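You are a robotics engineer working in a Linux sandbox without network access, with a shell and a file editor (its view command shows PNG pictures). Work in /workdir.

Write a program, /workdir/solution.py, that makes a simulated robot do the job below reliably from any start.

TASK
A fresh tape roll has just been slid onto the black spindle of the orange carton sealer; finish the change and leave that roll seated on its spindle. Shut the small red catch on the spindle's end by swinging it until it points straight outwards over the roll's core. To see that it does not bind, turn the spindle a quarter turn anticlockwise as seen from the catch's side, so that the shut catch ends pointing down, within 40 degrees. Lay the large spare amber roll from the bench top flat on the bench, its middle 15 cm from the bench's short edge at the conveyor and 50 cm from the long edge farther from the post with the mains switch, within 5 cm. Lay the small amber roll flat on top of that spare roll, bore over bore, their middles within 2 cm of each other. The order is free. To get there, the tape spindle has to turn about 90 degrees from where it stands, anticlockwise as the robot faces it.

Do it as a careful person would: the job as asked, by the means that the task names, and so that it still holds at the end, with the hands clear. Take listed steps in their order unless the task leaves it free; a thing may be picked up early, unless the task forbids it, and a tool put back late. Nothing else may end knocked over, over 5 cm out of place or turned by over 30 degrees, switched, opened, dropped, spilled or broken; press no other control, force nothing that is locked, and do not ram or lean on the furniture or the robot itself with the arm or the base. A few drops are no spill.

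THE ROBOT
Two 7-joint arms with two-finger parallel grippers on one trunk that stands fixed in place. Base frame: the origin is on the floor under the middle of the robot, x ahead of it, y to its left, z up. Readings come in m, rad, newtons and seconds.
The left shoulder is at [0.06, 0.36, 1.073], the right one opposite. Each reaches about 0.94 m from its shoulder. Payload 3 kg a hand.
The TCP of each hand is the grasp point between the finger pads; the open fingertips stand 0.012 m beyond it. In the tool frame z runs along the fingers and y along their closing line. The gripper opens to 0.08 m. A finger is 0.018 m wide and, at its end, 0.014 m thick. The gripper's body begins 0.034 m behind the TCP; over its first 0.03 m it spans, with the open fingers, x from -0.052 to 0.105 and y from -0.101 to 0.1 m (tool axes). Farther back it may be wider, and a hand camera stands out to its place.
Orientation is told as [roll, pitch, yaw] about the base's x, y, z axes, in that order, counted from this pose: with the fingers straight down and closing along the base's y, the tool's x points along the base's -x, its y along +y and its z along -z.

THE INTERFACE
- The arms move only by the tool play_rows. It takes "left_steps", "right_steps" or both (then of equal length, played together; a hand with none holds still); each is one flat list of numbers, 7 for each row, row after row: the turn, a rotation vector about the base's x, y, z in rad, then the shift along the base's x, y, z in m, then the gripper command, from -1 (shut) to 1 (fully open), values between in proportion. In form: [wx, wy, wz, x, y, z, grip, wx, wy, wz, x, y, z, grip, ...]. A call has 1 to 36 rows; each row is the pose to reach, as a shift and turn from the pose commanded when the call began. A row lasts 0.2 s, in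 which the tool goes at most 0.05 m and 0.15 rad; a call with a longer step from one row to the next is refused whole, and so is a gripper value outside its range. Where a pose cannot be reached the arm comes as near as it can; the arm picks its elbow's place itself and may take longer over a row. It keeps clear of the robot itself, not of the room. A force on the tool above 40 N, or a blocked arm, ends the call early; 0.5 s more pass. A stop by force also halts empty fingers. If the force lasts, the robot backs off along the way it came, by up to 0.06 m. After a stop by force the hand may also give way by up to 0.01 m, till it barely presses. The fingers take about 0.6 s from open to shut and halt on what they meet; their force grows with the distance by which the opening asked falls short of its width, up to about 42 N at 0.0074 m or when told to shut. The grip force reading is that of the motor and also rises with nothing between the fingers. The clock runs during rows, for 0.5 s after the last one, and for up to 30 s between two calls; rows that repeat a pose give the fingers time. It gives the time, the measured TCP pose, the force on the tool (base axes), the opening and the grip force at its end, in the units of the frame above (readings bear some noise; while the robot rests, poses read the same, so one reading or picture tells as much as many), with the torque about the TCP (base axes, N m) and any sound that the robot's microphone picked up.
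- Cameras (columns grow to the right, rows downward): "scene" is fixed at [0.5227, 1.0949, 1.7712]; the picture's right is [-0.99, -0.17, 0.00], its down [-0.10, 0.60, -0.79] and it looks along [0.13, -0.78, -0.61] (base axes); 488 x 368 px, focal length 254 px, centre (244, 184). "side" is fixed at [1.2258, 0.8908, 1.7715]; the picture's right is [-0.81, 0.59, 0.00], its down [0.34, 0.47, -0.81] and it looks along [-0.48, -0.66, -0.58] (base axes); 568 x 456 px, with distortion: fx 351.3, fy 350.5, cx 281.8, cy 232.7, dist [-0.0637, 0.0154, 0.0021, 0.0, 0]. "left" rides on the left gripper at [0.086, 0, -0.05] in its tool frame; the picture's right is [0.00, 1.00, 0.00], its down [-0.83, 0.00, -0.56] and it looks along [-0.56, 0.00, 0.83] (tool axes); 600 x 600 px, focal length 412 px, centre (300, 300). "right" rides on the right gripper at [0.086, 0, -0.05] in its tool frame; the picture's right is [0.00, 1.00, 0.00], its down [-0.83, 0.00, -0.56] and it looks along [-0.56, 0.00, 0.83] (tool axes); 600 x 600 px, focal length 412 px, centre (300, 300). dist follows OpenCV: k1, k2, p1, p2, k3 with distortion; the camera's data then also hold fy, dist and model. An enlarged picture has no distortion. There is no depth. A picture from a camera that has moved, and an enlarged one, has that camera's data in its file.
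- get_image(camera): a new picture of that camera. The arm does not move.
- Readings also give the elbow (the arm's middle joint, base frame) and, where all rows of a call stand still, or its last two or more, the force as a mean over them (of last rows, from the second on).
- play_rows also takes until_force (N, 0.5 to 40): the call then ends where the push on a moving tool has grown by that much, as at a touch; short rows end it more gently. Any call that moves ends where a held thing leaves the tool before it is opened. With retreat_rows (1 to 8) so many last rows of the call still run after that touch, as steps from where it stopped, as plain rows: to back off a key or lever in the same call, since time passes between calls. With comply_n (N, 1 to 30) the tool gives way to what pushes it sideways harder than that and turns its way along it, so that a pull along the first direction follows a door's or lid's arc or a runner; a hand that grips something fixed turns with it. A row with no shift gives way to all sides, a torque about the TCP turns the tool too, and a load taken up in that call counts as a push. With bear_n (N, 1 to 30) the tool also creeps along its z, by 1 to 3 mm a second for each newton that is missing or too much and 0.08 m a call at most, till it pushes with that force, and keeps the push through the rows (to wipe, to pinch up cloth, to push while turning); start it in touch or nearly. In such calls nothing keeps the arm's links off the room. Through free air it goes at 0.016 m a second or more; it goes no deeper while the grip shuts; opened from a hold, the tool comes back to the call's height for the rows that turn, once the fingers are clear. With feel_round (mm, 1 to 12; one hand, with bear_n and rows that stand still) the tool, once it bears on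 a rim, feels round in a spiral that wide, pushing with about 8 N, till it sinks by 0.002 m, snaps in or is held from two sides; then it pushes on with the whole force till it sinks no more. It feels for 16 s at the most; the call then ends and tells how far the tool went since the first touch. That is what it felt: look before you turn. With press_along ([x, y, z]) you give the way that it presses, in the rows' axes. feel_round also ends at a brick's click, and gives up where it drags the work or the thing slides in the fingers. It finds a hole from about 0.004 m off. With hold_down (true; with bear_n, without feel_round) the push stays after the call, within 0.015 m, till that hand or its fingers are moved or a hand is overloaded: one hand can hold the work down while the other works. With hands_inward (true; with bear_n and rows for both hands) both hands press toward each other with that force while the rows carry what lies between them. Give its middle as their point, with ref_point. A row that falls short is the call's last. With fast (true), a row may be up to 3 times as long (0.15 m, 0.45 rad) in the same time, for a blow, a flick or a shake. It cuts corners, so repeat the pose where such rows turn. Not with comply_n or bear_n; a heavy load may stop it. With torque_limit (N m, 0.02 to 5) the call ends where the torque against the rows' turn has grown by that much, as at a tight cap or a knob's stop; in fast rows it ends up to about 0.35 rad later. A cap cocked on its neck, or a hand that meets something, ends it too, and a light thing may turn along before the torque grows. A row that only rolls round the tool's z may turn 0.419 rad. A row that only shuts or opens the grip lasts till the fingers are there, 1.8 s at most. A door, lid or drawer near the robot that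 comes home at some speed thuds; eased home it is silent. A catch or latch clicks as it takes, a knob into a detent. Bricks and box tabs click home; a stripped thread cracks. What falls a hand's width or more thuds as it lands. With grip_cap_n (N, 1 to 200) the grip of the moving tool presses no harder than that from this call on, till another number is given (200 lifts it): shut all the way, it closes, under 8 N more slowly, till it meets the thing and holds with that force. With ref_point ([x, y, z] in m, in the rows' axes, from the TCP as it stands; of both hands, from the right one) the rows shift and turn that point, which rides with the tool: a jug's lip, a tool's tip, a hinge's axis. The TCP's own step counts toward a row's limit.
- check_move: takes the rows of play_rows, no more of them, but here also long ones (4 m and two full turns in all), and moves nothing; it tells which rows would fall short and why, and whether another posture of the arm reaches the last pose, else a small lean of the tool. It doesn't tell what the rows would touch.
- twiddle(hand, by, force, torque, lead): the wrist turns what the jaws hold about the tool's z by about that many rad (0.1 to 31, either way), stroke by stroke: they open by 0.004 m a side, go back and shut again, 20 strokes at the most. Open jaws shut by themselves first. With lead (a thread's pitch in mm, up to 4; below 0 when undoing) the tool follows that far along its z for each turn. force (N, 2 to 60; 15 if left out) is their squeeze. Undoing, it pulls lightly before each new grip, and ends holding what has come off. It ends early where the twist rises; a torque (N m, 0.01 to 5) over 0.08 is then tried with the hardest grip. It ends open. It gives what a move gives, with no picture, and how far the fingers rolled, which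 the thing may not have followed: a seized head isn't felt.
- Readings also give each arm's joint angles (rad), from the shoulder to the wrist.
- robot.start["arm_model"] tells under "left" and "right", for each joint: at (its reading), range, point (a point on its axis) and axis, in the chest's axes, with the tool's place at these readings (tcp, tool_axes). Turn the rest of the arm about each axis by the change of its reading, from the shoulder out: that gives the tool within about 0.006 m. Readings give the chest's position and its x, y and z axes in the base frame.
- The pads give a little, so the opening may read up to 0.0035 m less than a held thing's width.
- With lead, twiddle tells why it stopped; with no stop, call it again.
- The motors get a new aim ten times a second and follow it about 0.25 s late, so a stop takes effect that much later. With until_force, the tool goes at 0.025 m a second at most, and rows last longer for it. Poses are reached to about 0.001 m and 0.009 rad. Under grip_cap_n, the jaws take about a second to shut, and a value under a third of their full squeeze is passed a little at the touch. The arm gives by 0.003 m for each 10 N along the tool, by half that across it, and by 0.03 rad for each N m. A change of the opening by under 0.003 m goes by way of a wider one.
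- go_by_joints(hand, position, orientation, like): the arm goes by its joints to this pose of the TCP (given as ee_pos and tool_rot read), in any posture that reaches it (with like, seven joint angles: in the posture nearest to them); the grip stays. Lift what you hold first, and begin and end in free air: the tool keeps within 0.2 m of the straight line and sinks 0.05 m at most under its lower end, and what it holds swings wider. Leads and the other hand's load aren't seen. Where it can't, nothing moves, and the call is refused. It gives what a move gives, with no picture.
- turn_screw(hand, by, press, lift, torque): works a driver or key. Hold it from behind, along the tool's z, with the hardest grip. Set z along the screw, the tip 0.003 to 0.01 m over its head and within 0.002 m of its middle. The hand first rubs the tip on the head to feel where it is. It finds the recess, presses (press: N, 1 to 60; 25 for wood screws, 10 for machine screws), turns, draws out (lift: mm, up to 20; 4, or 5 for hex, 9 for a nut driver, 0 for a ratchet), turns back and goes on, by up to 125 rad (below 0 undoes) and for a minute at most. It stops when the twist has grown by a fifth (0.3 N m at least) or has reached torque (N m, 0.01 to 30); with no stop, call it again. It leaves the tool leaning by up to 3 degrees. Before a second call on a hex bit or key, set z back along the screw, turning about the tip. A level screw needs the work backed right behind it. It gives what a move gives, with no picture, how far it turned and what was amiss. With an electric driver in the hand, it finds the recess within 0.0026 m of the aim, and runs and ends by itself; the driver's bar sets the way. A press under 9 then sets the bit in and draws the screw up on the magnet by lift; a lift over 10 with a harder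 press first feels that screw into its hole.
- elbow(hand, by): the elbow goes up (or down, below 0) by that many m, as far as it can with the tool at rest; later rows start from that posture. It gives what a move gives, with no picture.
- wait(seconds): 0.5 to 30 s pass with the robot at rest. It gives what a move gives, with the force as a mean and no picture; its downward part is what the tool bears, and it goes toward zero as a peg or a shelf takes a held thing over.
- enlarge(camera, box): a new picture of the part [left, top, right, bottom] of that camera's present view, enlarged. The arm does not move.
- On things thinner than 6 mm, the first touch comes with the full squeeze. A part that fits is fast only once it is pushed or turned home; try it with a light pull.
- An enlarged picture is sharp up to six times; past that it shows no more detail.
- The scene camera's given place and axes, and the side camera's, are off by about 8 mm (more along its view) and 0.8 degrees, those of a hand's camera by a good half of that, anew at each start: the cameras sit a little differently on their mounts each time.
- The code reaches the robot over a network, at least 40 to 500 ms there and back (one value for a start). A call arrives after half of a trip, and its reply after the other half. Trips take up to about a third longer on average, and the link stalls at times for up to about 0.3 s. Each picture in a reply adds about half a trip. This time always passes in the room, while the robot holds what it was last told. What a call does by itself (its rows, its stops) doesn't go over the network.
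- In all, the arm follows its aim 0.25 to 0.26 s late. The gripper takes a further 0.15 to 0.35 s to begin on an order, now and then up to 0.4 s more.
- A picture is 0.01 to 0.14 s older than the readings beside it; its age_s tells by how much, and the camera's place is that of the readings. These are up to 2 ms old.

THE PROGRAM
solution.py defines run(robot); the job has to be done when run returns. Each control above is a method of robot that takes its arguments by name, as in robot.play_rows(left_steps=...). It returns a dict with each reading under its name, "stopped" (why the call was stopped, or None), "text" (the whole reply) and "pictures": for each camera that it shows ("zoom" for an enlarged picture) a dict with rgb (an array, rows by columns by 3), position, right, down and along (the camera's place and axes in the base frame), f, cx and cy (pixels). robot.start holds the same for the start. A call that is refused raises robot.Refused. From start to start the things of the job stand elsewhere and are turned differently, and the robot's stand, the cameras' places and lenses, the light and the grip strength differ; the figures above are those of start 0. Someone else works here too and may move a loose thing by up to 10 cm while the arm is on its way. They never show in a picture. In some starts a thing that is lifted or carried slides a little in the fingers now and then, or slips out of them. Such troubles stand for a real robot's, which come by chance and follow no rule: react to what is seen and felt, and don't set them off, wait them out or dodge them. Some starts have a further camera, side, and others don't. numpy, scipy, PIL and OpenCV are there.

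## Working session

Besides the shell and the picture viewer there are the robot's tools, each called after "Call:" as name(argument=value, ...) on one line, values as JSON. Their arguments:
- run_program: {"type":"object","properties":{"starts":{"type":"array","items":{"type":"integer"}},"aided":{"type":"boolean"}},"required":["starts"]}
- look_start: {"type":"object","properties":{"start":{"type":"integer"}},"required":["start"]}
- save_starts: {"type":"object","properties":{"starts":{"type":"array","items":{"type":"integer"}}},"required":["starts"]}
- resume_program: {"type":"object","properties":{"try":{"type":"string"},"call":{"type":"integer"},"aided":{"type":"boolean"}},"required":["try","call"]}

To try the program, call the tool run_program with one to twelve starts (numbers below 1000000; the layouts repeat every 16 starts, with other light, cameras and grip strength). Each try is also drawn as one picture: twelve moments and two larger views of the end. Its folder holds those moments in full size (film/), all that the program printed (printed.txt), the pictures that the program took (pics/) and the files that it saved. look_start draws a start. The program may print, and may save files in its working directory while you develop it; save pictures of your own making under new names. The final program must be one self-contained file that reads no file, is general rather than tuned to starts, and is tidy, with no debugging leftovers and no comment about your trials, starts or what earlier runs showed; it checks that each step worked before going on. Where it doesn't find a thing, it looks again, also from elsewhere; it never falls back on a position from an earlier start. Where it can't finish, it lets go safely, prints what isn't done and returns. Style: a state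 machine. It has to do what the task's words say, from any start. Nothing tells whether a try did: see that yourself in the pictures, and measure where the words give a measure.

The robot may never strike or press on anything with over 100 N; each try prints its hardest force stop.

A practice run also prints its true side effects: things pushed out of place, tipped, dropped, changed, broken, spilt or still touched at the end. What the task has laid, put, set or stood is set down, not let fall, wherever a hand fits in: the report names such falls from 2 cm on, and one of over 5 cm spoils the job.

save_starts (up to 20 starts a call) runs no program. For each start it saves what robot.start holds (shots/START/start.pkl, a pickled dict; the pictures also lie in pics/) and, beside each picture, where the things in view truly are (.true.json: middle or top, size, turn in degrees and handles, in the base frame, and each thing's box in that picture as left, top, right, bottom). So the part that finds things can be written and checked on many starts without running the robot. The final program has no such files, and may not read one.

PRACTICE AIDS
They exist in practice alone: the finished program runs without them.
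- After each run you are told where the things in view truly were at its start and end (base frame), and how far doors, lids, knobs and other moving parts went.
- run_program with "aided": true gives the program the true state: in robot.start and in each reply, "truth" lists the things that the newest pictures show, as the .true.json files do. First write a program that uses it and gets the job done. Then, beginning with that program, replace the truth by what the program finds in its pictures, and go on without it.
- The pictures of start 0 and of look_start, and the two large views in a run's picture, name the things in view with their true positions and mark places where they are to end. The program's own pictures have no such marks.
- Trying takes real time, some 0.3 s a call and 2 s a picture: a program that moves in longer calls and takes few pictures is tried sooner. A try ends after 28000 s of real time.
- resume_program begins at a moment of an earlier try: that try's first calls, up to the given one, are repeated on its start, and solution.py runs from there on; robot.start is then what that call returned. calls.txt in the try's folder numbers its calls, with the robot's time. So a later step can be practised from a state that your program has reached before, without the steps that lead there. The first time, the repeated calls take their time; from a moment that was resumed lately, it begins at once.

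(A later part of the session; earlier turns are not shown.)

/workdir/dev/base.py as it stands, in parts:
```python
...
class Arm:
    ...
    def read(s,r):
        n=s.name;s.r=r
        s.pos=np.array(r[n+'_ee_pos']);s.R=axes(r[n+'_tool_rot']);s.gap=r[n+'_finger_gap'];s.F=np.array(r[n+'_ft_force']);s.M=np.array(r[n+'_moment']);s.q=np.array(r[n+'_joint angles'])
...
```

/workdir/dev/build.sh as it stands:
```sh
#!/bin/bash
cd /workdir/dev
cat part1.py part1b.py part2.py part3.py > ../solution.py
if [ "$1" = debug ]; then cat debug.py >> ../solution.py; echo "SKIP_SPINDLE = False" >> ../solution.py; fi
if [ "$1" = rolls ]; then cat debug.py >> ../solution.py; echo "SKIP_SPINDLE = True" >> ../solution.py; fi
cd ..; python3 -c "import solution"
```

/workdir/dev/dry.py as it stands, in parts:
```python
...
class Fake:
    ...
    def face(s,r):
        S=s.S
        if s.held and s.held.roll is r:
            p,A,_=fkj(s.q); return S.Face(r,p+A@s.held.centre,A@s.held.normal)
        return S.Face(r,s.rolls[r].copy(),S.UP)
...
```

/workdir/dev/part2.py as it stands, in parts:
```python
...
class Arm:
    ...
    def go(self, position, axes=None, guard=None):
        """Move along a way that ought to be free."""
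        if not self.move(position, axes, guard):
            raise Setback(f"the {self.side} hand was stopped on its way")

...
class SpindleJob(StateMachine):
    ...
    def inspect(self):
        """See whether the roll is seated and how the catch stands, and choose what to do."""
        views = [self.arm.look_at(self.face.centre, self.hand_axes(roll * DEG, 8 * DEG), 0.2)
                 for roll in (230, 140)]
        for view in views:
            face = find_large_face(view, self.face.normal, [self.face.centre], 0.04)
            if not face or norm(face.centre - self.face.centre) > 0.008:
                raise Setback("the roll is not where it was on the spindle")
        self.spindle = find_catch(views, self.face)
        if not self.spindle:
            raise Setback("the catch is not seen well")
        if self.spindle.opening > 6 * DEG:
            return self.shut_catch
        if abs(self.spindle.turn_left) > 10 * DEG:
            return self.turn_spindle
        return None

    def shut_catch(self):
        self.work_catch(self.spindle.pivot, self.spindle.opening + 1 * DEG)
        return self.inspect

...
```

Call:
run_program(starts=[216,248,208,20001,20004,20006,20014,20015,20002,20003,20005,20007])

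```text
start 216: the program ran to its end; ended at 262 s after 117 calls; force stops 0; side effects: none; picture: runs/029_start216/film.png
truly, at the start (base frame, m): tape roll catch middle [0.775, -0.409, 1.318], turned to 100.0 degrees (shut 0.0, open 120.0); tape spindle middle [0.824, -0.429, 1.311], turned to 0.0 degrees (shut 0.0, open 360.0); spare machine tape roll middle [0.66, 0.484, 0.74], turned -35.0 degrees; hand tape roll middle [0.613, 0.731, 0.74], turned -135.0 degrees; mains isolator middle [0.267, 0.02, 1.125], turned to 45.0 degrees (shut -45.0, open 45.0)
truly, at the end (base frame, m): tape roll catch middle [0.775, -0.43, 1.281], turned to -0.0 degrees (shut 0.0, open 120.0); tape spindle middle [0.824, -0.429, 1.311], turned to 90.7 degrees (shut 0.0, open 360.0); spare machine tape roll middle [0.872, 0.415, 0.74], turned -37.0 degrees; hand tape roll middle [0.871, 0.415, 0.788], turned -134.0 degrees; large tape roll middle [0.823, -0.43, 1.309], turned 90.0 degrees; sprung roller arm middle [0.816, -0.536, 0.99], slid to -0.0 (shut 0.0, open 0.02); pressure wheel middle [0.676, -0.466, 0.946], turned to 0.0 degrees (shut 0.0, open 360.0); steel roller middle [0.804, 0.23, 0.691], turned to 0.0 degrees (shut 0.0, open 360.0); tape applying roller middle [0.819, -0.546, 0.976], turned to 0.0 degrees (shut 0.0, open 360.0); pressure wheel middle [0.676, -0.586, 0.946], turned to 0.0 degrees (shut 0.0, open 360.0); steel roller middle [0.804, 0.165, 0.691], turned to 0.0 degrees (shut 0.0, open 360.0)
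truly, parts that move: tape roll catch turns from 0 (shut) to 120 (open) degrees: 100 at the start, -0 to 100.3 on the way, -0 at the end; tape spindle turns from 0 (shut) to 360 (open) degrees: 0 at the start, 0 to 90.7 on the way, 90.7 at the end; mains isolator turns from -45 (shut) to 45 (open) degrees: 45 at the start, 45 to 45 on the way, 45 at the end; pressure wheel turns from 0 (shut) to 360 (open) degrees: 0 at the start, 0 to 0 on the way, 0 at the end; pressure wheel turns from 0 (shut) to 360 (open) degrees: 0 at the start, 0 to 0 on the way, 0 at the end; sprung roller arm slides from 0 (shut) to 20 (open) mm: -0 at the start, -0 to -0 on the way, -0 at the end; tape applying roller turns from 0 (shut) to 360 (open) degrees: 0 at the start, 0 to 0 on the way, 0 at the end; pressure wheel turns from 0 (shut) to 360 (open) degrees: 0 at the start, 0 to 0 on the way, 0 at the end

start 248: the program ran to its end; ended at 241 s after 117 calls; force stops 0; side effects: none; picture: runs/029_start248/film.png
truly, at the start (base frame, m): tape roll catch middle [0.775, -0.409, 1.318], turned to 100.0 degrees (shut 0.0, open 120.0); tape spindle middle [0.824, -0.429, 1.311], turned to 0.0 degrees (shut 0.0, open 360.0); spare machine tape roll middle [0.66, 0.484, 0.74], turned -35.0 degrees; hand tape roll middle [0.613, 0.731, 0.74], turned -135.0 degrees; mains isolator middle [0.267, 0.02, 1.125], turned to 45.0 degrees (shut -45.0, open 45.0)
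truly, at the end (base frame, m): tape roll catch middle [0.775, -0.429, 1.281], turned to -0.0 degrees (shut 0.0, open 120.0); tape spindle middle [0.824, -0.429, 1.311], turned to 88.7 degrees (shut 0.0, open 360.0); spare machine tape roll middle [0.881, 0.417, 0.74], turned -36.0 degrees; hand tape roll middle [0.882, 0.417, 0.788], turned -132.0 degrees; large tape roll middle [0.823, -0.43, 1.309], turned 90.0 degrees; pressure wheel middle [0.676, -0.466, 0.946], turned to 0.0 degrees (shut 0.0, open 360.0); steel roller middle [0.804, 0.23, 0.691], turned to 0.0 degrees (shut 0.0, open 360.0); pressure wheel middle [0.676, -0.586, 0.946], turned to 0.0 degrees (shut 0.0, open 360.0); steel roller middle [0.804, 0.165, 0.691], turned to 0.0 degrees (shut 0.0, open 360.0)
truly, parts that move: tape roll catch turns from 0 (shut) to 120 (open) degrees: 100 at the start, -0 to 100.2 on the way, -0 at the end; tape spindle turns from 0 (shut) to 360 (open) degrees: 0 at the start, 0 to 88.7 on the way, 88.7 at the end; mains isolator turns from -45 (shut) to 45 (open) degrees: 45 at the start, 45 to 45 on the way, 45 at the end; pressure wheel turns from 0 (shut) to 360 (open) degrees: 0 at the start, 0 to 0 on the way, 0 at the end; pressure wheel turns from 0 (shut) to 360 (open) degrees: 0 at the start, 0 to 0 on the way, 0 at the end; sprung roller arm slides from 0 (shut) to 20 (open) mm: -0 at the start, -0 to -0 on the way, -0 at the end; tape applying roller turns from 0 (shut) to 360 (open) degrees: 0 at the start, 0 to 0 on the way, 0 at the end; pressure wheel turns from 0 (shut) to 360 (open) degrees: 0 at the start, 0 to 0 on the way, 0 at the end

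start 208: the program ran to its end; ended at 240 s after 117 calls; force stops 0; side effects: none; picture: runs/029_start208/film.png
truly, at the start (base frame, m): tape roll catch middle [0.775, -0.359, 1.318], turned to 100.0 degrees (shut 0.0, open 120.0); tape spindle middle [0.824, -0.379, 1.311], turned to 0.0 degrees (shut 0.0, open 360.0); spare machine tape roll middle [0.635, 0.425, 0.74], turned -23.0 degrees; hand tape roll middle [0.666, 0.633, 0.74], turned -2.0 degrees
truly, at the end (base frame, m): tape roll catch middle [0.775, -0.379, 1.281], turned to -0.0 degrees (shut 0.0, open 120.0); tape spindle middle [0.824, -0.379, 1.311], turned to 90.0 degrees (shut 0.0, open 360.0); spare machine tape roll middle [0.877, 0.465, 0.74], turned -23.0 degrees; hand tape roll middle [0.877, 0.465, 0.788], turned 1.0 degrees; large tape roll middle [0.823, -0.38, 1.309], turned 90.0 degrees; pressure wheel middle [0.676, -0.416, 0.946], turned to 0.0 degrees (shut 0.0, open 360.0); steel roller middle [0.804, 0.28, 0.691], turned to 0.0 degrees (shut 0.0, open 360.0); tape applying roller middle [0.819, -0.496, 0.976], turned to 0.0 degrees (shut 0.0, open 360.0); steel roller middle [0.804, 0.215, 0.691], turned to 0.0 degrees (shut 0.0, open 360.0)
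truly, parts that move: tape roll catch turns from 0 (shut) to 120 (open) degrees: 100 at the start, -0 to 102.1 on the way, -0 at the end; tape spindle turns from 0 (shut) to 360 (open) degrees: 0 at the start, 0 to 90 on the way, 90 at the end; pressure wheel turns from 0 (shut) to 360 (open) degrees: 0 at the start, 0 to 0 on the way, 0 at the end; pressure wheel turns from 0 (shut) to 360 (open) degrees: 0 at the start, 0 to 0 on the way, 0 at the end; tape applying roller turns from 0 (shut) to 360 (open) degrees: 0 at the start, 0 to 0 on the way, 0 at the end; pressure wheel turns from 0 (shut) to 360 (open) degrees: 0 at the start, 0 to 0 on the way, 0 at the end; sprung roller arm slides from 0 (shut) to 20 (open) mm: -0 at the start, -0 to -0 on the way, -0 at the end; pressure wheel turns from 0 (shut) to 360 (open) degrees: 0 at the start, 0 to 0 on the way, 0 at the end

start 20001: the program ran to its end; ended at 244 s after 117 calls; force stops 0; side effects: none; picture: runs/029_start20001/film.png
truly, at the start (base frame, m): tape roll catch middle [0.825, -0.359, 1.318], turned to 100.0 degrees (shut 0.0, open 120.0); tape spindle middle [0.874, -0.379, 1.311], turned to 0.0 degrees (shut 0.0, open 360.0); spare machine tape roll middle [0.66, 0.408, 0.74], turned 98.0 degrees; hand tape roll middle [0.694, 0.685, 0.74], turned -37.0 degrees; mains isolator middle [0.317, 0.07, 1.125], turned to 45.0 degrees (shut -45.0, open 45.0)
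truly, at the end (base frame, m): tape roll catch middle [0.825, -0.38, 1.281], turned to -0.0 degrees (shut 0.0, open 120.0); tape spindle middle [0.874, -0.379, 1.311], turned to 90.5 degrees (shut 0.0, open 360.0); spare machine tape roll middle [0.915, 0.465, 0.74], turned 101.0 degrees; hand tape roll middle [0.916, 0.466, 0.788], turned -38.0 degrees; large tape roll middle [0.872, -0.38, 1.309], turned 90.0 degrees; pressure wheel middle [0.726, -0.416, 0.946], turned to 0.0 degrees (shut 0.0, open 360.0); steel roller middle [0.854, 0.28, 0.691], turned to 0.0 degrees (shut 0.0, open 360.0); tape applying roller middle [0.869, -0.496, 0.976], turned to 0.0 degrees (shut 0.0, open 360.0); pressure wheel middle [0.726, -0.536, 0.946], turned to 0.0 degrees (shut 0.0, open 360.0); steel roller middle [0.854, 0.215, 0.691], turned to 0.0 degrees (shut 0.0, open 360.0)
truly, parts that move: tape roll catch turns from 0 (shut) to 120 (open) degrees: 100 at the start, 0 to 100.7 on the way, -0 at the end; tape spindle turns from 0 (shut) to 360 (open) degrees: 0 at the start, 0 to 90.5 on the way, 90.5 at the end; mains isolator turns from -45 (shut) to 45 (open) degrees: 45 at the start, 45 to 45 on the way, 45 at the end; pressure wheel turns from 0 (shut) to 360 (open) degrees: 0 at the start, 0 to 0 on the way, 0 at the end; pressure wheel turns from 0 (shut) to 360 (open) degrees: 0 at the start, 0 to 0 on the way, 0 at the end; tape applying roller turns from 0 (shut) to 360 (open) degrees: 0 at the start, 0 to 0 on the way, 0 at the end; pressure wheel turns from 0 (shut) to 360 (open) degrees: 0 at the start, 0 to 0 on the way, 0 at the end; sprung roller arm slides from 0 (shut) to 20 (open) mm: -0 at the start, -0 to -0 on the way, -0 at the end

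start 20004: the program ran to its end; ended at 242 s after 118 calls; force stops 0; side effects: none; picture: runs/029_start20004/film.png
truly, at the start (base frame, m): tape roll catch middle [0.825, -0.359, 1.318], turned to 100.0 degrees (shut 0.0, open 120.0); tape spindle middle [0.874, -0.379, 1.311], turned to 0.0 degrees (shut 0.0, open 360.0); spare machine tape roll middle [0.733, 0.422, 0.74], turned 54.0 degrees; hand tape roll middle [0.654, 0.664, 0.74], turned 69.0 degrees; mains isolator middle [0.317, 0.07, 1.125], turned to 45.0 degrees (shut -45.0, open 45.0)
truly, at the end (base frame, m): tape roll catch middle [0.825, -0.378, 1.281], turned to -0.0 degrees (shut 0.0, open 120.0); tape spindle middle [0.874, -0.379, 1.311], turned to 88.0 degrees (shut 0.0, open 360.0); spare machine tape roll middle [0.917, 0.467, 0.74], turned 54.0 degrees; hand tape roll middle [0.918, 0.468, 0.788], turned 65.0 degrees; large tape roll middle [0.873, -0.38, 1.309], turned 90.0 degrees; pressure wheel middle [0.726, -0.416, 0.946], turned to 0.0 degrees (shut 0.0, open 360.0); steel roller middle [0.854, 0.28, 0.691], turned to 0.0 degrees (shut 0.0, open 360.0); pressure wheel middle [0.726, -0.536, 0.946], turned to 0.0 degrees (shut 0.0, open 360.0); steel roller middle [0.854, 0.215, 0.691], turned to 0.0 degrees (shut 0.0, open 360.0)
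truly, parts that move: tape roll catch turns from 0 (shut) to 120 (open) degrees: 100 at the start, -0 to 100.2 on the way, -0 at the end; tape spindle turns from 0 (shut) to 360 (open) degrees: 0 at the start, -1.1 to 88 on the way, 88 at the end; mains isolator turns from -45 (shut) to 45 (open) degrees: 45 at the start, 45 to 45 on the way, 45 at the end; pressure wheel turns from 0 (shut) to 360 (open) degrees: 0 at the start, 0 to 0 on the way, 0 at the end; pressure wheel turns from 0 (shut) to 360 (open) degrees: 0 at the start, 0 to 0 on the way, 0 at the end; sprung roller arm slides from 0 (shut) to 20 (open) mm: -0 at the start, -0 to -0 on the way, -0 at the end; tape applying roller turns from 0 (shut) to 360 (open) degrees: 0 at the start, 0 to 0 on the way, 0 at the end; pressure wheel turns from 0 (shut) to 360 (open) degrees: 0 at the start, 0 to 0 on the way, 0 at the end

start 20006: the program ran to its end; ended at 225 s after 117 calls; force stops 0; side effects: none; picture: runs/029_start20006/film.png
truly, at the start (base frame, m): tape roll catch middle [0.825, -0.409, 1.318], turned to 100.0 degrees (shut 0.0, open 120.0); tape spindle middle [0.874, -0.429, 1.311], turned to 0.0 degrees (shut 0.0, open 360.0); spare machine tape roll middle [0.694, 0.502, 0.74], turned -50.0 degrees; hand tape roll middle [0.708, 0.752, 0.74], turned -177.0 degrees; mains isolator middle [0.317, 0.02, 1.125], turned to 45.0 degrees (shut -45.0, open 45.0)
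truly, at the end (base frame, m): tape roll catch middle [0.825, -0.429, 1.281], turned to -0.0 degrees (shut 0.0, open 120.0); tape spindle middle [0.874, -0.429, 1.311], turned to 89.5 degrees (shut 0.0, open 360.0); spare machine tape roll middle [0.924, 0.416, 0.74], turned -47.0 degrees; hand tape roll middle [0.924, 0.416, 0.788], turned 138.0 degrees; large tape roll middle [0.873, -0.43, 1.309], turned 90.0 degrees; pressure wheel middle [0.726, -0.466, 0.946], turned to 0.0 degrees (shut 0.0, open 360.0); steel roller middle [0.854, 0.23, 0.691], turned to 0.0 degrees (shut 0.0, open 360.0); tape applying roller middle [0.869, -0.546, 0.976], turned to 0.0 degrees (shut 0.0, open 360.0); pressure wheel middle [0.726, -0.586, 0.946], turned to 0.0 degrees (shut 0.0, open 360.0); steel roller middle [0.854, 0.165, 0.691], turned to 0.0 degrees (shut 0.0, open 360.0)
truly, parts that move: tape roll catch turns from 0 (shut) to 120 (open) degrees: 100 at the start, 0 to 101.1 on the way, -0 at the end; tape spindle turns from 0 (shut) to 360 (open) degrees: 0 at the start, 0 to 89.5 on the way, 89.5 at the end; mains isolator turns from -45 (shut) to 45 (open) degrees: 45 at the start, 45 to 45 on the way, 45 at the end; pressure wheel turns from 0 (shut) to 360 (open) degrees: 0 at the start, 0 to 0 on the way, 0 at the end; pressure wheel turns from 0 (shut) to 360 (open) degrees: 0 at the start, 0 to 0 on the way, 0 at the end; pressure wheel turns from 0 (shut) to 360 (open) degrees: 0 at the start, 0 to 0 on the way, 0 at the end; tape applying roller turns from 0 (shut) to 360 (open) degrees: 0 at the start, 0 to 0 on the way, 0 at the end; pressure wheel turns from 0 (shut) to 360 (open) degrees: 0 at the start, 0 to 0 on the way, 0 at the end

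start 20014: the program ran to its end; ended at 254 s after 119 calls; force stops 0; side effects: none; picture: runs/029_start20014/film.png
truly, at the start (base frame, m): tape roll catch middle [0.775, -0.408, 1.318], turned to 100.0 degrees (shut 0.0, open 120.0); tape spindle middle [0.824, -0.429, 1.311], turned to 0.0 degrees (shut 0.0, open 360.0); spare machine tape roll middle [0.595, 0.398, 0.74], turned -35.0 degrees; hand tape roll middle [0.576, 0.666, 0.74], turned 92.0 degrees; mains isolator middle [0.267, 0.02, 1.125], turned to 45.0 degrees (shut -45.0, open 45.0)
truly, at the end (base frame, m): tape roll catch middle [0.775, -0.429, 1.281], turned to -0.0 degrees (shut 0.0, open 120.0); tape spindle middle [0.824, -0.429, 1.311], turned to 90.4 degrees (shut 0.0, open 360.0); spare machine tape roll middle [0.877, 0.415, 0.74], turned -27.0 degrees; hand tape roll middle [0.878, 0.415, 0.788], turned 93.0 degrees; large tape roll middle [0.823, -0.429, 1.309], turned 90.0 degrees; pressure wheel middle [0.676, -0.466, 0.946], turned to 0.0 degrees (shut 0.0, open 360.0); steel roller middle [0.804, 0.23, 0.691], turned to 0.0 degrees (shut 0.0, open 360.0); pressure wheel middle [0.676, -0.585, 0.946], turned to 0.0 degrees (shut 0.0, open 360.0); steel roller middle [0.804, 0.165, 0.691], turned to 0.0 degrees (shut 0.0, open 360.0)
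truly, parts that move: tape roll catch turns from 0 (shut) to 120 (open) degrees: 100 at the start, 0 to 100.4 on the way, -0 at the end; tape spindle turns from 0 (shut) to 360 (open) degrees: 0 at the start, 0 to 90.4 on the way, 90.4 at the end; mains isolator turns from -45 (shut) to 45 (open) degrees: 45 at the start, 45 to 45 on the way, 45 at the end; pressure wheel turns from 0 (shut) to 360 (open) degrees: 0 at the start, 0 to 0 on the way, 0 at the end; pressure wheel turns from 0 (shut) to 360 (open) degrees: 0 at the start, 0 to 0 on the way, 0 at the end; pressure wheel turns from 0 (shut) to 360 (open) degrees: 0 at the start, 0 to 0 on the way, 0 at the end; sprung roller arm slides from 0 (shut) to 20 (open) mm: -0 at the start, -0 to -0 on the way, -0 at the end; tape applying roller turns from 0 (shut) to 360 (open) degrees: 0 at the start, 0 to 0 on the way, 0 at the end

start 20015: the program ran to its end; ended at 236 s after 122 calls; force stops 0; side effects: none; picture: runs/029_start20015/film.png
truly, at the start (base frame, m): tape roll catch middle [0.775, -0.409, 1.318], turned to 100.0 degrees (shut 0.0, open 120.0); tape spindle middle [0.824, -0.429, 1.311], turned to 0.0 degrees (shut 0.0, open 360.0); spare machine tape roll middle [0.612, 0.368, 0.74], turned -104.0 degrees; hand tape roll middle [0.539, 0.618, 0.74], turned 70.0 degrees; mains isolator middle [0.267, 0.02, 1.125], turned to 45.0 degrees (shut -45.0, open 45.0)
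truly, at the end (base frame, m): tape roll catch middle [0.775, -0.43, 1.281], turned to 0.0 degrees (shut 0.0, open 120.0); tape spindle middle [0.824, -0.429, 1.311], turned to 90.8 degrees (shut 0.0, open 360.0); spare machine tape roll middle [0.874, 0.415, 0.74], turned -105.0 degrees; hand tape roll middle [0.872, 0.416, 0.788], turned 98.0 degrees; large tape roll middle [0.823, -0.43, 1.309], turned 90.0 degrees; pressure wheel middle [0.676, -0.466, 0.946], turned to 0.0 degrees (shut 0.0, open 360.0); steel roller middle [0.804, 0.23, 0.691], turned to 0.0 degrees (shut 0.0, open 360.0); tape applying roller middle [0.819, -0.546, 0.976], turned to 0.0 degrees (shut 0.0, open 360.0); steel roller middle [0.804, 0.165, 0.691], turned to 0.0 degrees (shut 0.0, open 360.0)
truly, parts that move: tape roll catch turns from 0 (shut) to 120 (open) degrees: 100 at the start, -0 to 101.4 on the way, 0 at the end; tape spindle turns from 0 (shut) to 360 (open) degrees: 0 at the start, -0.1 to 90.8 on the way, 90.8 at the end; mains isolator turns from -45 (shut) to 45 (open) degrees: 45 at the start, 45 to 45 on the way, 45 at the end; pressure wheel turns from 0 (shut) to 360 (open) degrees: 0 at the start, 0 to 0 on the way, 0 at the end; pressure wheel turns from 0 (shut) to 360 (open) degrees: 0 at the start, 0 to 0 on the way, 0 at the end; pressure wheel turns from 0 (shut) to 360 (open) degrees: 0 at the start, 0 to 0 on the way, 0 at the end; tape applying roller turns from 0 (shut) to 360 (open) degrees: 0 at the start, 0 to 0 on the way, 0 at the end; sprung roller arm slides from 0 (shut) to 20 (open) mm: -0 at the start, -0 to -0 on the way, -0 at the end

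start 20002: the program ran to its end; ended at 233 s after 120 calls; force stops 0; side effects: none; picture: runs/029_start20002/film.png
truly, at the start (base frame, m): tape roll catch middle [0.775, -0.408, 1.318], turned to 100.0 degrees (shut 0.0, open 120.0); tape spindle middle [0.824, -0.429, 1.311], turned to 0.0 degrees (shut 0.0, open 360.0); spare machine tape roll middle [0.683, 0.355, 0.74], turned -82.0 degrees; hand tape roll middle [0.594, 0.567, 0.74], turned -164.0 degrees; mains isolator middle [0.267, 0.02, 1.125], turned to 45.0 degrees (shut -45.0, open 45.0)
truly, at the end (base frame, m): tape roll catch middle [0.775, -0.429, 1.281], turned to -0.0 degrees (shut 0.0, open 120.0); tape spindle middle [0.824, -0.429, 1.311], turned to 90.3 degrees (shut 0.0, open 360.0); spare machine tape roll middle [0.883, 0.416, 0.74], turned -80.0 degrees; hand tape roll middle [0.881, 0.417, 0.788], turned -165.0 degrees; large tape roll middle [0.823, -0.429, 1.309], turned 90.0 degrees; pressure wheel middle [0.676, -0.466, 0.946], turned to 0.0 degrees (shut 0.0, open 360.0); tape applying roller middle [0.819, -0.545, 0.976], turned to 0.0 degrees (shut 0.0, open 360.0); steel roller middle [0.804, 0.23, 0.691], turned to 0.0 degrees (shut 0.0, open 360.0); pressure wheel middle [0.676, -0.585, 0.946], turned to 0.0 degrees (shut 0.0, open 360.0); steel roller middle [0.804, 0.165, 0.691], turned to 0.0 degrees (shut 0.0, open 360.0)
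truly, parts that move: tape roll catch turns from 0 (shut) to 120 (open) degrees: 100 at the start, -0 to 101.5 on the way, -0 at the end; tape spindle turns from 0 (shut) to 360 (open) degrees: 0 at the start, 0 to 90.3 on the way, 90.3 at the end; mains isolator turns from -45 (shut) to 45 (open) degrees: 45 at the start, 45 to 45 on the way, 45 at the end; pressure wheel turns from 0 (shut) to 360 (open) degrees: 0 at the start, 0 to 0 on the way, 0 at the end; pressure wheel turns from 0 (shut) to 360 (open) degrees: 0 at the start, 0 to 0 on the way, 0 at the end; tape applying roller turns from 0 (shut) to 360 (open) degrees: 0 at the start, 0 to 0 on the way, 0 at the end; pressure wheel turns from 0 (shut) to 360 (open) degrees: 0 at the start, 0 to 0 on the way, 0 at the end; sprung roller arm slides from 0 (shut) to 20 (open) mm: -0 at the start, -0 to -0 on the way, -0 at the end

start 20003: the program ran to its end; ended at 228 s after 116 calls; force stops 0; side effects: none; picture: runs/029_start20003/film.png
truly, at the start (base frame, m): tape roll catch middle [0.775, -0.409, 1.318], turned to 100.0 degrees (shut 0.0, open 120.0); tape spindle middle [0.824, -0.429, 1.311], turned to 0.0 degrees (shut 0.0, open 360.0); spare machine tape roll middle [0.644, 0.413, 0.74], turned 107.0 degrees; hand tape roll middle [0.691, 0.655, 0.74], turned 26.0 degrees; mains isolator middle [0.267, 0.02, 1.125], turned to 45.0 degrees (shut -45.0, open 45.0)
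truly, at the end (base frame, m): tape roll catch middle [0.775, -0.43, 1.281], turned to 0.0 degrees (shut 0.0, open 120.0); tape spindle middle [0.824, -0.429, 1.311], turned to 90.2 degrees (shut 0.0, open 360.0); spare machine tape roll middle [0.875, 0.414, 0.74], turned 107.0 degrees; hand tape roll middle [0.874, 0.416, 0.788], turned 26.0 degrees; large tape roll middle [0.823, -0.43, 1.309], turned 90.0 degrees; pressure wheel middle [0.676, -0.466, 0.946], turned to 0.0 degrees (shut 0.0, open 360.0); steel roller middle [0.804, 0.23, 0.691], turned to 0.0 degrees (shut 0.0, open 360.0); tape applying roller middle [0.819, -0.546, 0.976], turned to 0.0 degrees (shut 0.0, open 360.0); steel roller middle [0.804, 0.165, 0.691], turned to 0.0 degrees (shut 0.0, open 360.0)
truly, parts that move: tape roll catch turns from 0 (shut) to 120 (open) degrees: 100 at the start, 0 to 101.1 on the way, 0 at the end; tape spindle turns from 0 (shut) to 360 (open) degrees: 0 at the start, 0 to 90.2 on the way, 90.2 at the end; mains isolator turns from -45 (shut) to 45 (open) degrees: 45 at the start, 45 to 45 on the way, 45 at the end; pressure wheel turns from 0 (shut) to 360 (open) degrees: 0 at the start, 0 to 0 on the way, 0 at the end; pressure wheel turns from 0 (shut) to 360 (open) degrees: 0 at the start, 0 to 0 on the way, 0 at the end; pressure wheel turns from 0 (shut) to 360 (open) degrees: 0 at the start, 0 to 0 on the way, 0 at the end; tape applying roller turns from 0 (shut) to 360 (open) degrees: 0 at the start, 0 to 0 on the way, 0 at the end; sprung roller arm slides from 0 (shut) to 20 (open) mm: -0 at the start, -0 to -0 on the way, -0 at the end

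start 20005: the program ran to its end; ended at 232 s after 121 calls; force stops 0; side effects: none; picture: runs/029_start20005/film.png
truly, at the start (base frame, m): tape roll catch middle [0.775, -0.409, 1.318], turned to 100.0 degrees (shut 0.0, open 120.0); tape spindle middle [0.824, -0.429, 1.311], turned to 0.0 degrees (shut 0.0, open 360.0); spare machine tape roll middle [0.751, 0.445, 0.74], turned 180.0 degrees; hand tape roll middle [0.628, 0.674, 0.74], turned 52.0 degrees
truly, at the end (base frame, m): tape roll catch middle [0.775, -0.429, 1.281], turned to 0.0 degrees (shut 0.0, open 120.0); tape spindle middle [0.824, -0.429, 1.311], turned to 89.7 degrees (shut 0.0, open 360.0); spare machine tape roll middle [0.881, 0.414, 0.74], turned 178.0 degrees; hand tape roll middle [0.88, 0.413, 0.788], turned 51.0 degrees; large tape roll middle [0.823, -0.43, 1.309], turned 90.0 degrees; pressure wheel middle [0.676, -0.466, 0.946], turned to 0.0 degrees (shut 0.0, open 360.0); steel roller middle [0.804, 0.23, 0.691], turned to 0.0 degrees (shut 0.0, open 360.0); pressure wheel middle [0.676, -0.586, 0.946], turned to 0.0 degrees (shut 0.0, open 360.0); steel roller middle [0.804, 0.165, 0.691], turned to 0.0 degrees (shut 0.0, open 360.0)
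truly, parts that move: tape roll catch turns from 0 (shut) to 120 (open) degrees: 100 at the start, -0 to 100 on the way, 0 at the end; tape spindle turns from 0 (shut) to 360 (open) degrees: 0 at the start, 0 to 89.7 on the way, 89.7 at the end; pressure wheel turns from 0 (shut) to 360 (open) degrees: 0 at the start, 0 to 0 on the way, 0 at the end; pressure wheel turns from 0 (shut) to 360 (open) degrees: 0 at the start, 0 to 0 on the way, 0 at the end; sprung roller arm slides from 0 (shut) to 20 (open) mm: -0 at the start, -0 to -0 on the way, -0 at the end; tape applying roller turns from 0 (shut) to 360 (open) degrees: 0 at the start, 0 to 0 on the way, 0 at the end; pressure wheel turns from 0 (shut) to 360 (open) degrees: 0 at the start, 0 to 0 on the way, 0 at the end; steel roller turns from 0 (shut) to 360 (open) degrees: 0 at the start, 0 to 0 on the way, 0 at the end

start 20007: the program ran to its end; ended at 233 s after 121 calls; force stops 0; side effects: none; picture: runs/029_start20007/film.png
truly, at the start (base frame, m): tape roll catch middle [0.775, -0.409, 1.318], turned to 100.0 degrees (shut 0.0, open 120.0); tape spindle middle [0.824, -0.429, 1.311], turned to 0.0 degrees (shut 0.0, open 360.0); spare machine tape roll middle [0.681, 0.453, 0.74], turned -80.0 degrees; hand tape roll middle [0.665, 0.735, 0.74], turned 168.0 degrees; mains isolator middle [0.267, 0.02, 1.125], turned to 45.0 degrees (shut -45.0, open 45.0)
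truly, at the end (base frame, m): tape roll catch middle [0.775, -0.43, 1.281], turned to -0.0 degrees (shut 0.0, open 120.0); tape spindle middle [0.824, -0.429, 1.311], turned to 90.3 degrees (shut 0.0, open 360.0); spare machine tape roll middle [0.876, 0.414, 0.74], turned -79.0 degrees; hand tape roll middle [0.875, 0.414, 0.788], turned 156.0 degrees; large tape roll middle [0.823, -0.43, 1.309], turned 90.0 degrees; pressure wheel middle [0.676, -0.466, 0.946], turned to 0.0 degrees (shut 0.0, open 360.0); steel roller middle [0.804, 0.23, 0.691], turned to 0.0 degrees (shut 0.0, open 360.0); tape applying roller middle [0.819, -0.546, 0.976], turned to 0.0 degrees (shut 0.0, open 360.0); pressure wheel middle [0.676, -0.586, 0.946], turned to 0.0 degrees (shut 0.0, open 360.0); steel roller middle [0.804, 0.165, 0.691], turned to 0.0 degrees (shut 0.0, open 360.0)
truly, parts that move: tape roll catch turns from 0 (shut) to 120 (open) degrees: 100 at the start, -0 to 101.2 on the way, -0 at the end; tape spindle turns from 0 (shut) to 360 (open) degrees: 0 at the start, -0.1 to 90.3 on the way, 90.3 at the end; mains isolator turns from -45 (shut) to 45 (open) degrees: 45 at the start, 45 to 45 on the way, 45 at the end; pressure wheel turns from 0 (shut) to 360 (open) degrees: 0 at the start, 0 to 0 on the way, 0 at the end; pressure wheel turns from 0 (shut) to 360 (open) degrees: 0 at the start, 0 to 0 on the way, 0 at the end; tape applying roller turns from 0 (shut) to 360 (open) degrees: 0 at the start, 0 to 0 on the way, 0 at the end; pressure wheel turns from 0 (shut) to 360 (open) degrees: 0 at the start, 0 to 0 on the way, 0 at the end; sprung roller arm slides from 0 (shut) to 20 (open) mm: -0 at the start, -0 to -0 on the way, -0 at the end
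```

```bash
cd /workdir && for d in runs/029_*; do echo "$d: $(cat $d/printed.txt | head -5)"; done; cp solution.py dev/good_029.py; cat dev/inject.py
```

```text
runs/029_start20001: 
runs/029_start20002: 
runs/029_start20003: 
runs/029_start20004: 
runs/029_start20005: 
runs/029_start20006: 
runs/029_start20007: 
runs/029_start20014: 
runs/029_start20015: 
runs/029_start208: 
runs/029_start216: 
runs/029_start248: 

# ---- fault injection (development only)
_run2 = run
def run(robot):
    key = round(1000 * [t for t in robot.start['truth'] if t['name'].startswith('spare')][0]['centre'][0])
    kind, arg = SCENARIOS[key]
    print('scenario', kind, arg)
    S = {'done': set(), 'job': None}
    init = RollJob.__init__
    def new_init(self, arm): init(self, arm); S['job'] = self
    RollJob.__init__ = new_init
    follow = Arm.follow
    def drop(arm, J):
        arm.set_fingers(arm.gap + 0.008); arm.move(arm.position + 0.015 * UP); arm.set_fingers(0.0)
    def new_follow(arm, path, length, angle, guard=None):
        J = S['job']
        if J and J.hold and guard == 10 and 'drop' not in S['done']:
            at = None
            if kind == 'dropL' and J.roll is LARGE and length > 0.05: at = arg
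            if kind == 'dropS' and J.roll is SMALL and J.held_face().centre[2] > J.faces[LARGE].centre[2] + 0.05:
                sh = np.linspace(0, 1, 200)
                d = np.array([apart(p + a @ J.hold.centre, J.faces[LARGE].centre) for p, a in map(path, sh)])
                at = sh[abs(d - arg).argmin()]
            if at is not None:
                S['done'].add('drop')
                follow(arm, lambda s: path(s * at), length * at, angle * at, guard); drop(arm, J)
                return False
        return follow(arm, path, length, angle, guard)
    Arm.follow = new_follow
    choose = RollJob.choose_move
    def new_choose(J):
        n = S['n'] = S.get('n', 0) + 1
        if kind == 'stale':
            roll = LARGE if apart(J.faces[LARGE].centre, J.bench.goal) > 0.025 else SMALL
            if roll not in S['done']:
                S['done'].add(roll); J.faces[roll] = J.faces[roll]._replace(centre=J.faces[roll].centre + np.append(arg, 0))
        if kind == 'moved' and n == 2:
            J.faces[LARGE] = J.faces[LARGE]._replace(centre=J.bench.goal)
        r = choose(J)
        if kind == 'moved' and n == 1:
            J.target = J.bench.goal + np.append(arg, 0); J.way = J.plan_way(False)
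        if kind == 'inway' and n == 1:
            J.roll, J.target = SMALL, J.bench.goal + np.append(arg, 0); J.way = J.plan_way(False); J.side = J.best_side()
        return r
    new_choose.__name__ = 'choose_move'
    RollJob.choose_move = new_choose
    _run2(robot)
```

View /workdir/runs/029_start216/film.png

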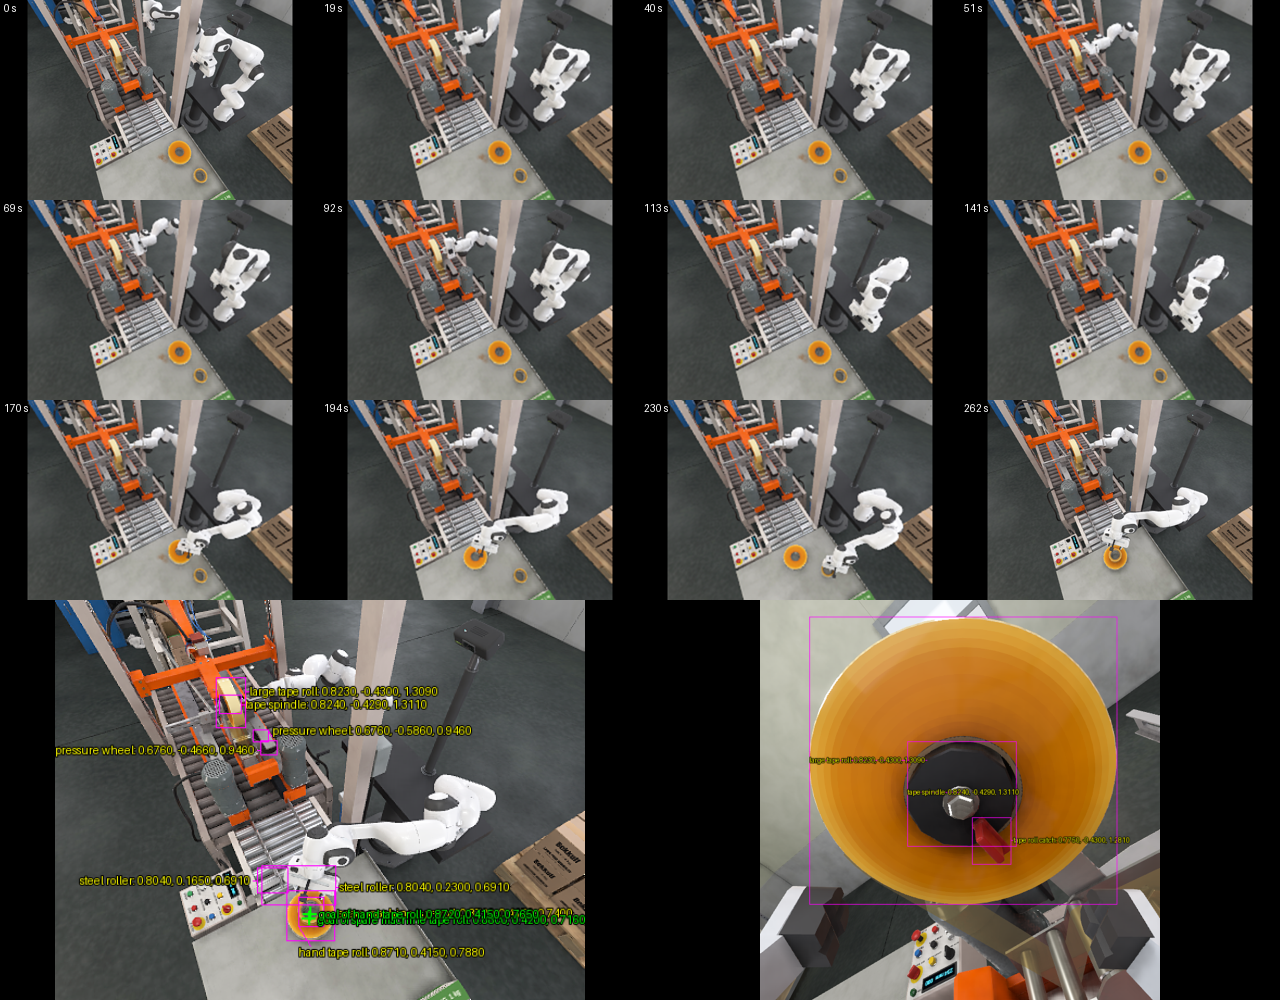

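```bash
cd /workdir/dev && python3 - <<'E'
p='part2.py'; s=open(p).read()
s=s.replace("""            return self.turn_spindle
        return None
""","""            return self.turn_spindle
        return self.withdraw

    def withdraw(self):
        self.arm.go(self.arm.position + 0.07 * self.face.normal)
""")
open(p,'w').write(s)
E
./build.sh && cp ../solution.py v030.py && export OMP_NUM_THREADS=1 && python3 -W ignore dryr.py v030.py 60 1 && ./build.sh rolls && cat inject.py >> ../solution.py && cat >> ../solution.py <<'E'
SCENARIOS = {635: ('dropL', 0.5), 644: ('dropS', 0.075), 733: ('stale', (0.06, -0.05)), 681: ('moved', (-0.07, 0.05)), 612: ('inway', (-0.03, 0.04)), 712: ('dropS', 0.13), 751: ('stale', (-0.03, 0.09)), 633: ('dropS', 0.035)}
E
```

```text
n 60 failed 0 setbacks 2 short 3
  lo [-2.86 -1.73 -2.86  1.3  -2.86 -0.1  -3.28] median [ 0.51 -1.72 -1.69  1.62 -2.86  0.14 -2.61]
  hi [ 2.86  1.73  2.85  2.56 -1.43  1.46  1.44] median [ 2.03 -0.28 -0.48  2.49 -1.61  1.01  1.44]
  tcp, wrist on joint paths [ 0.29 -0.64  0.97  0.17 -0.53  1.13] [ 0.64 -0.24  1.49  0.49 -0.32  1.7 ]
   28 True ['inspect: the right arm does not reach its aim', 'inspect: the right arm does not reach its aim']
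   38 True ['inspect: the right arm does not reach its aim', '']
```

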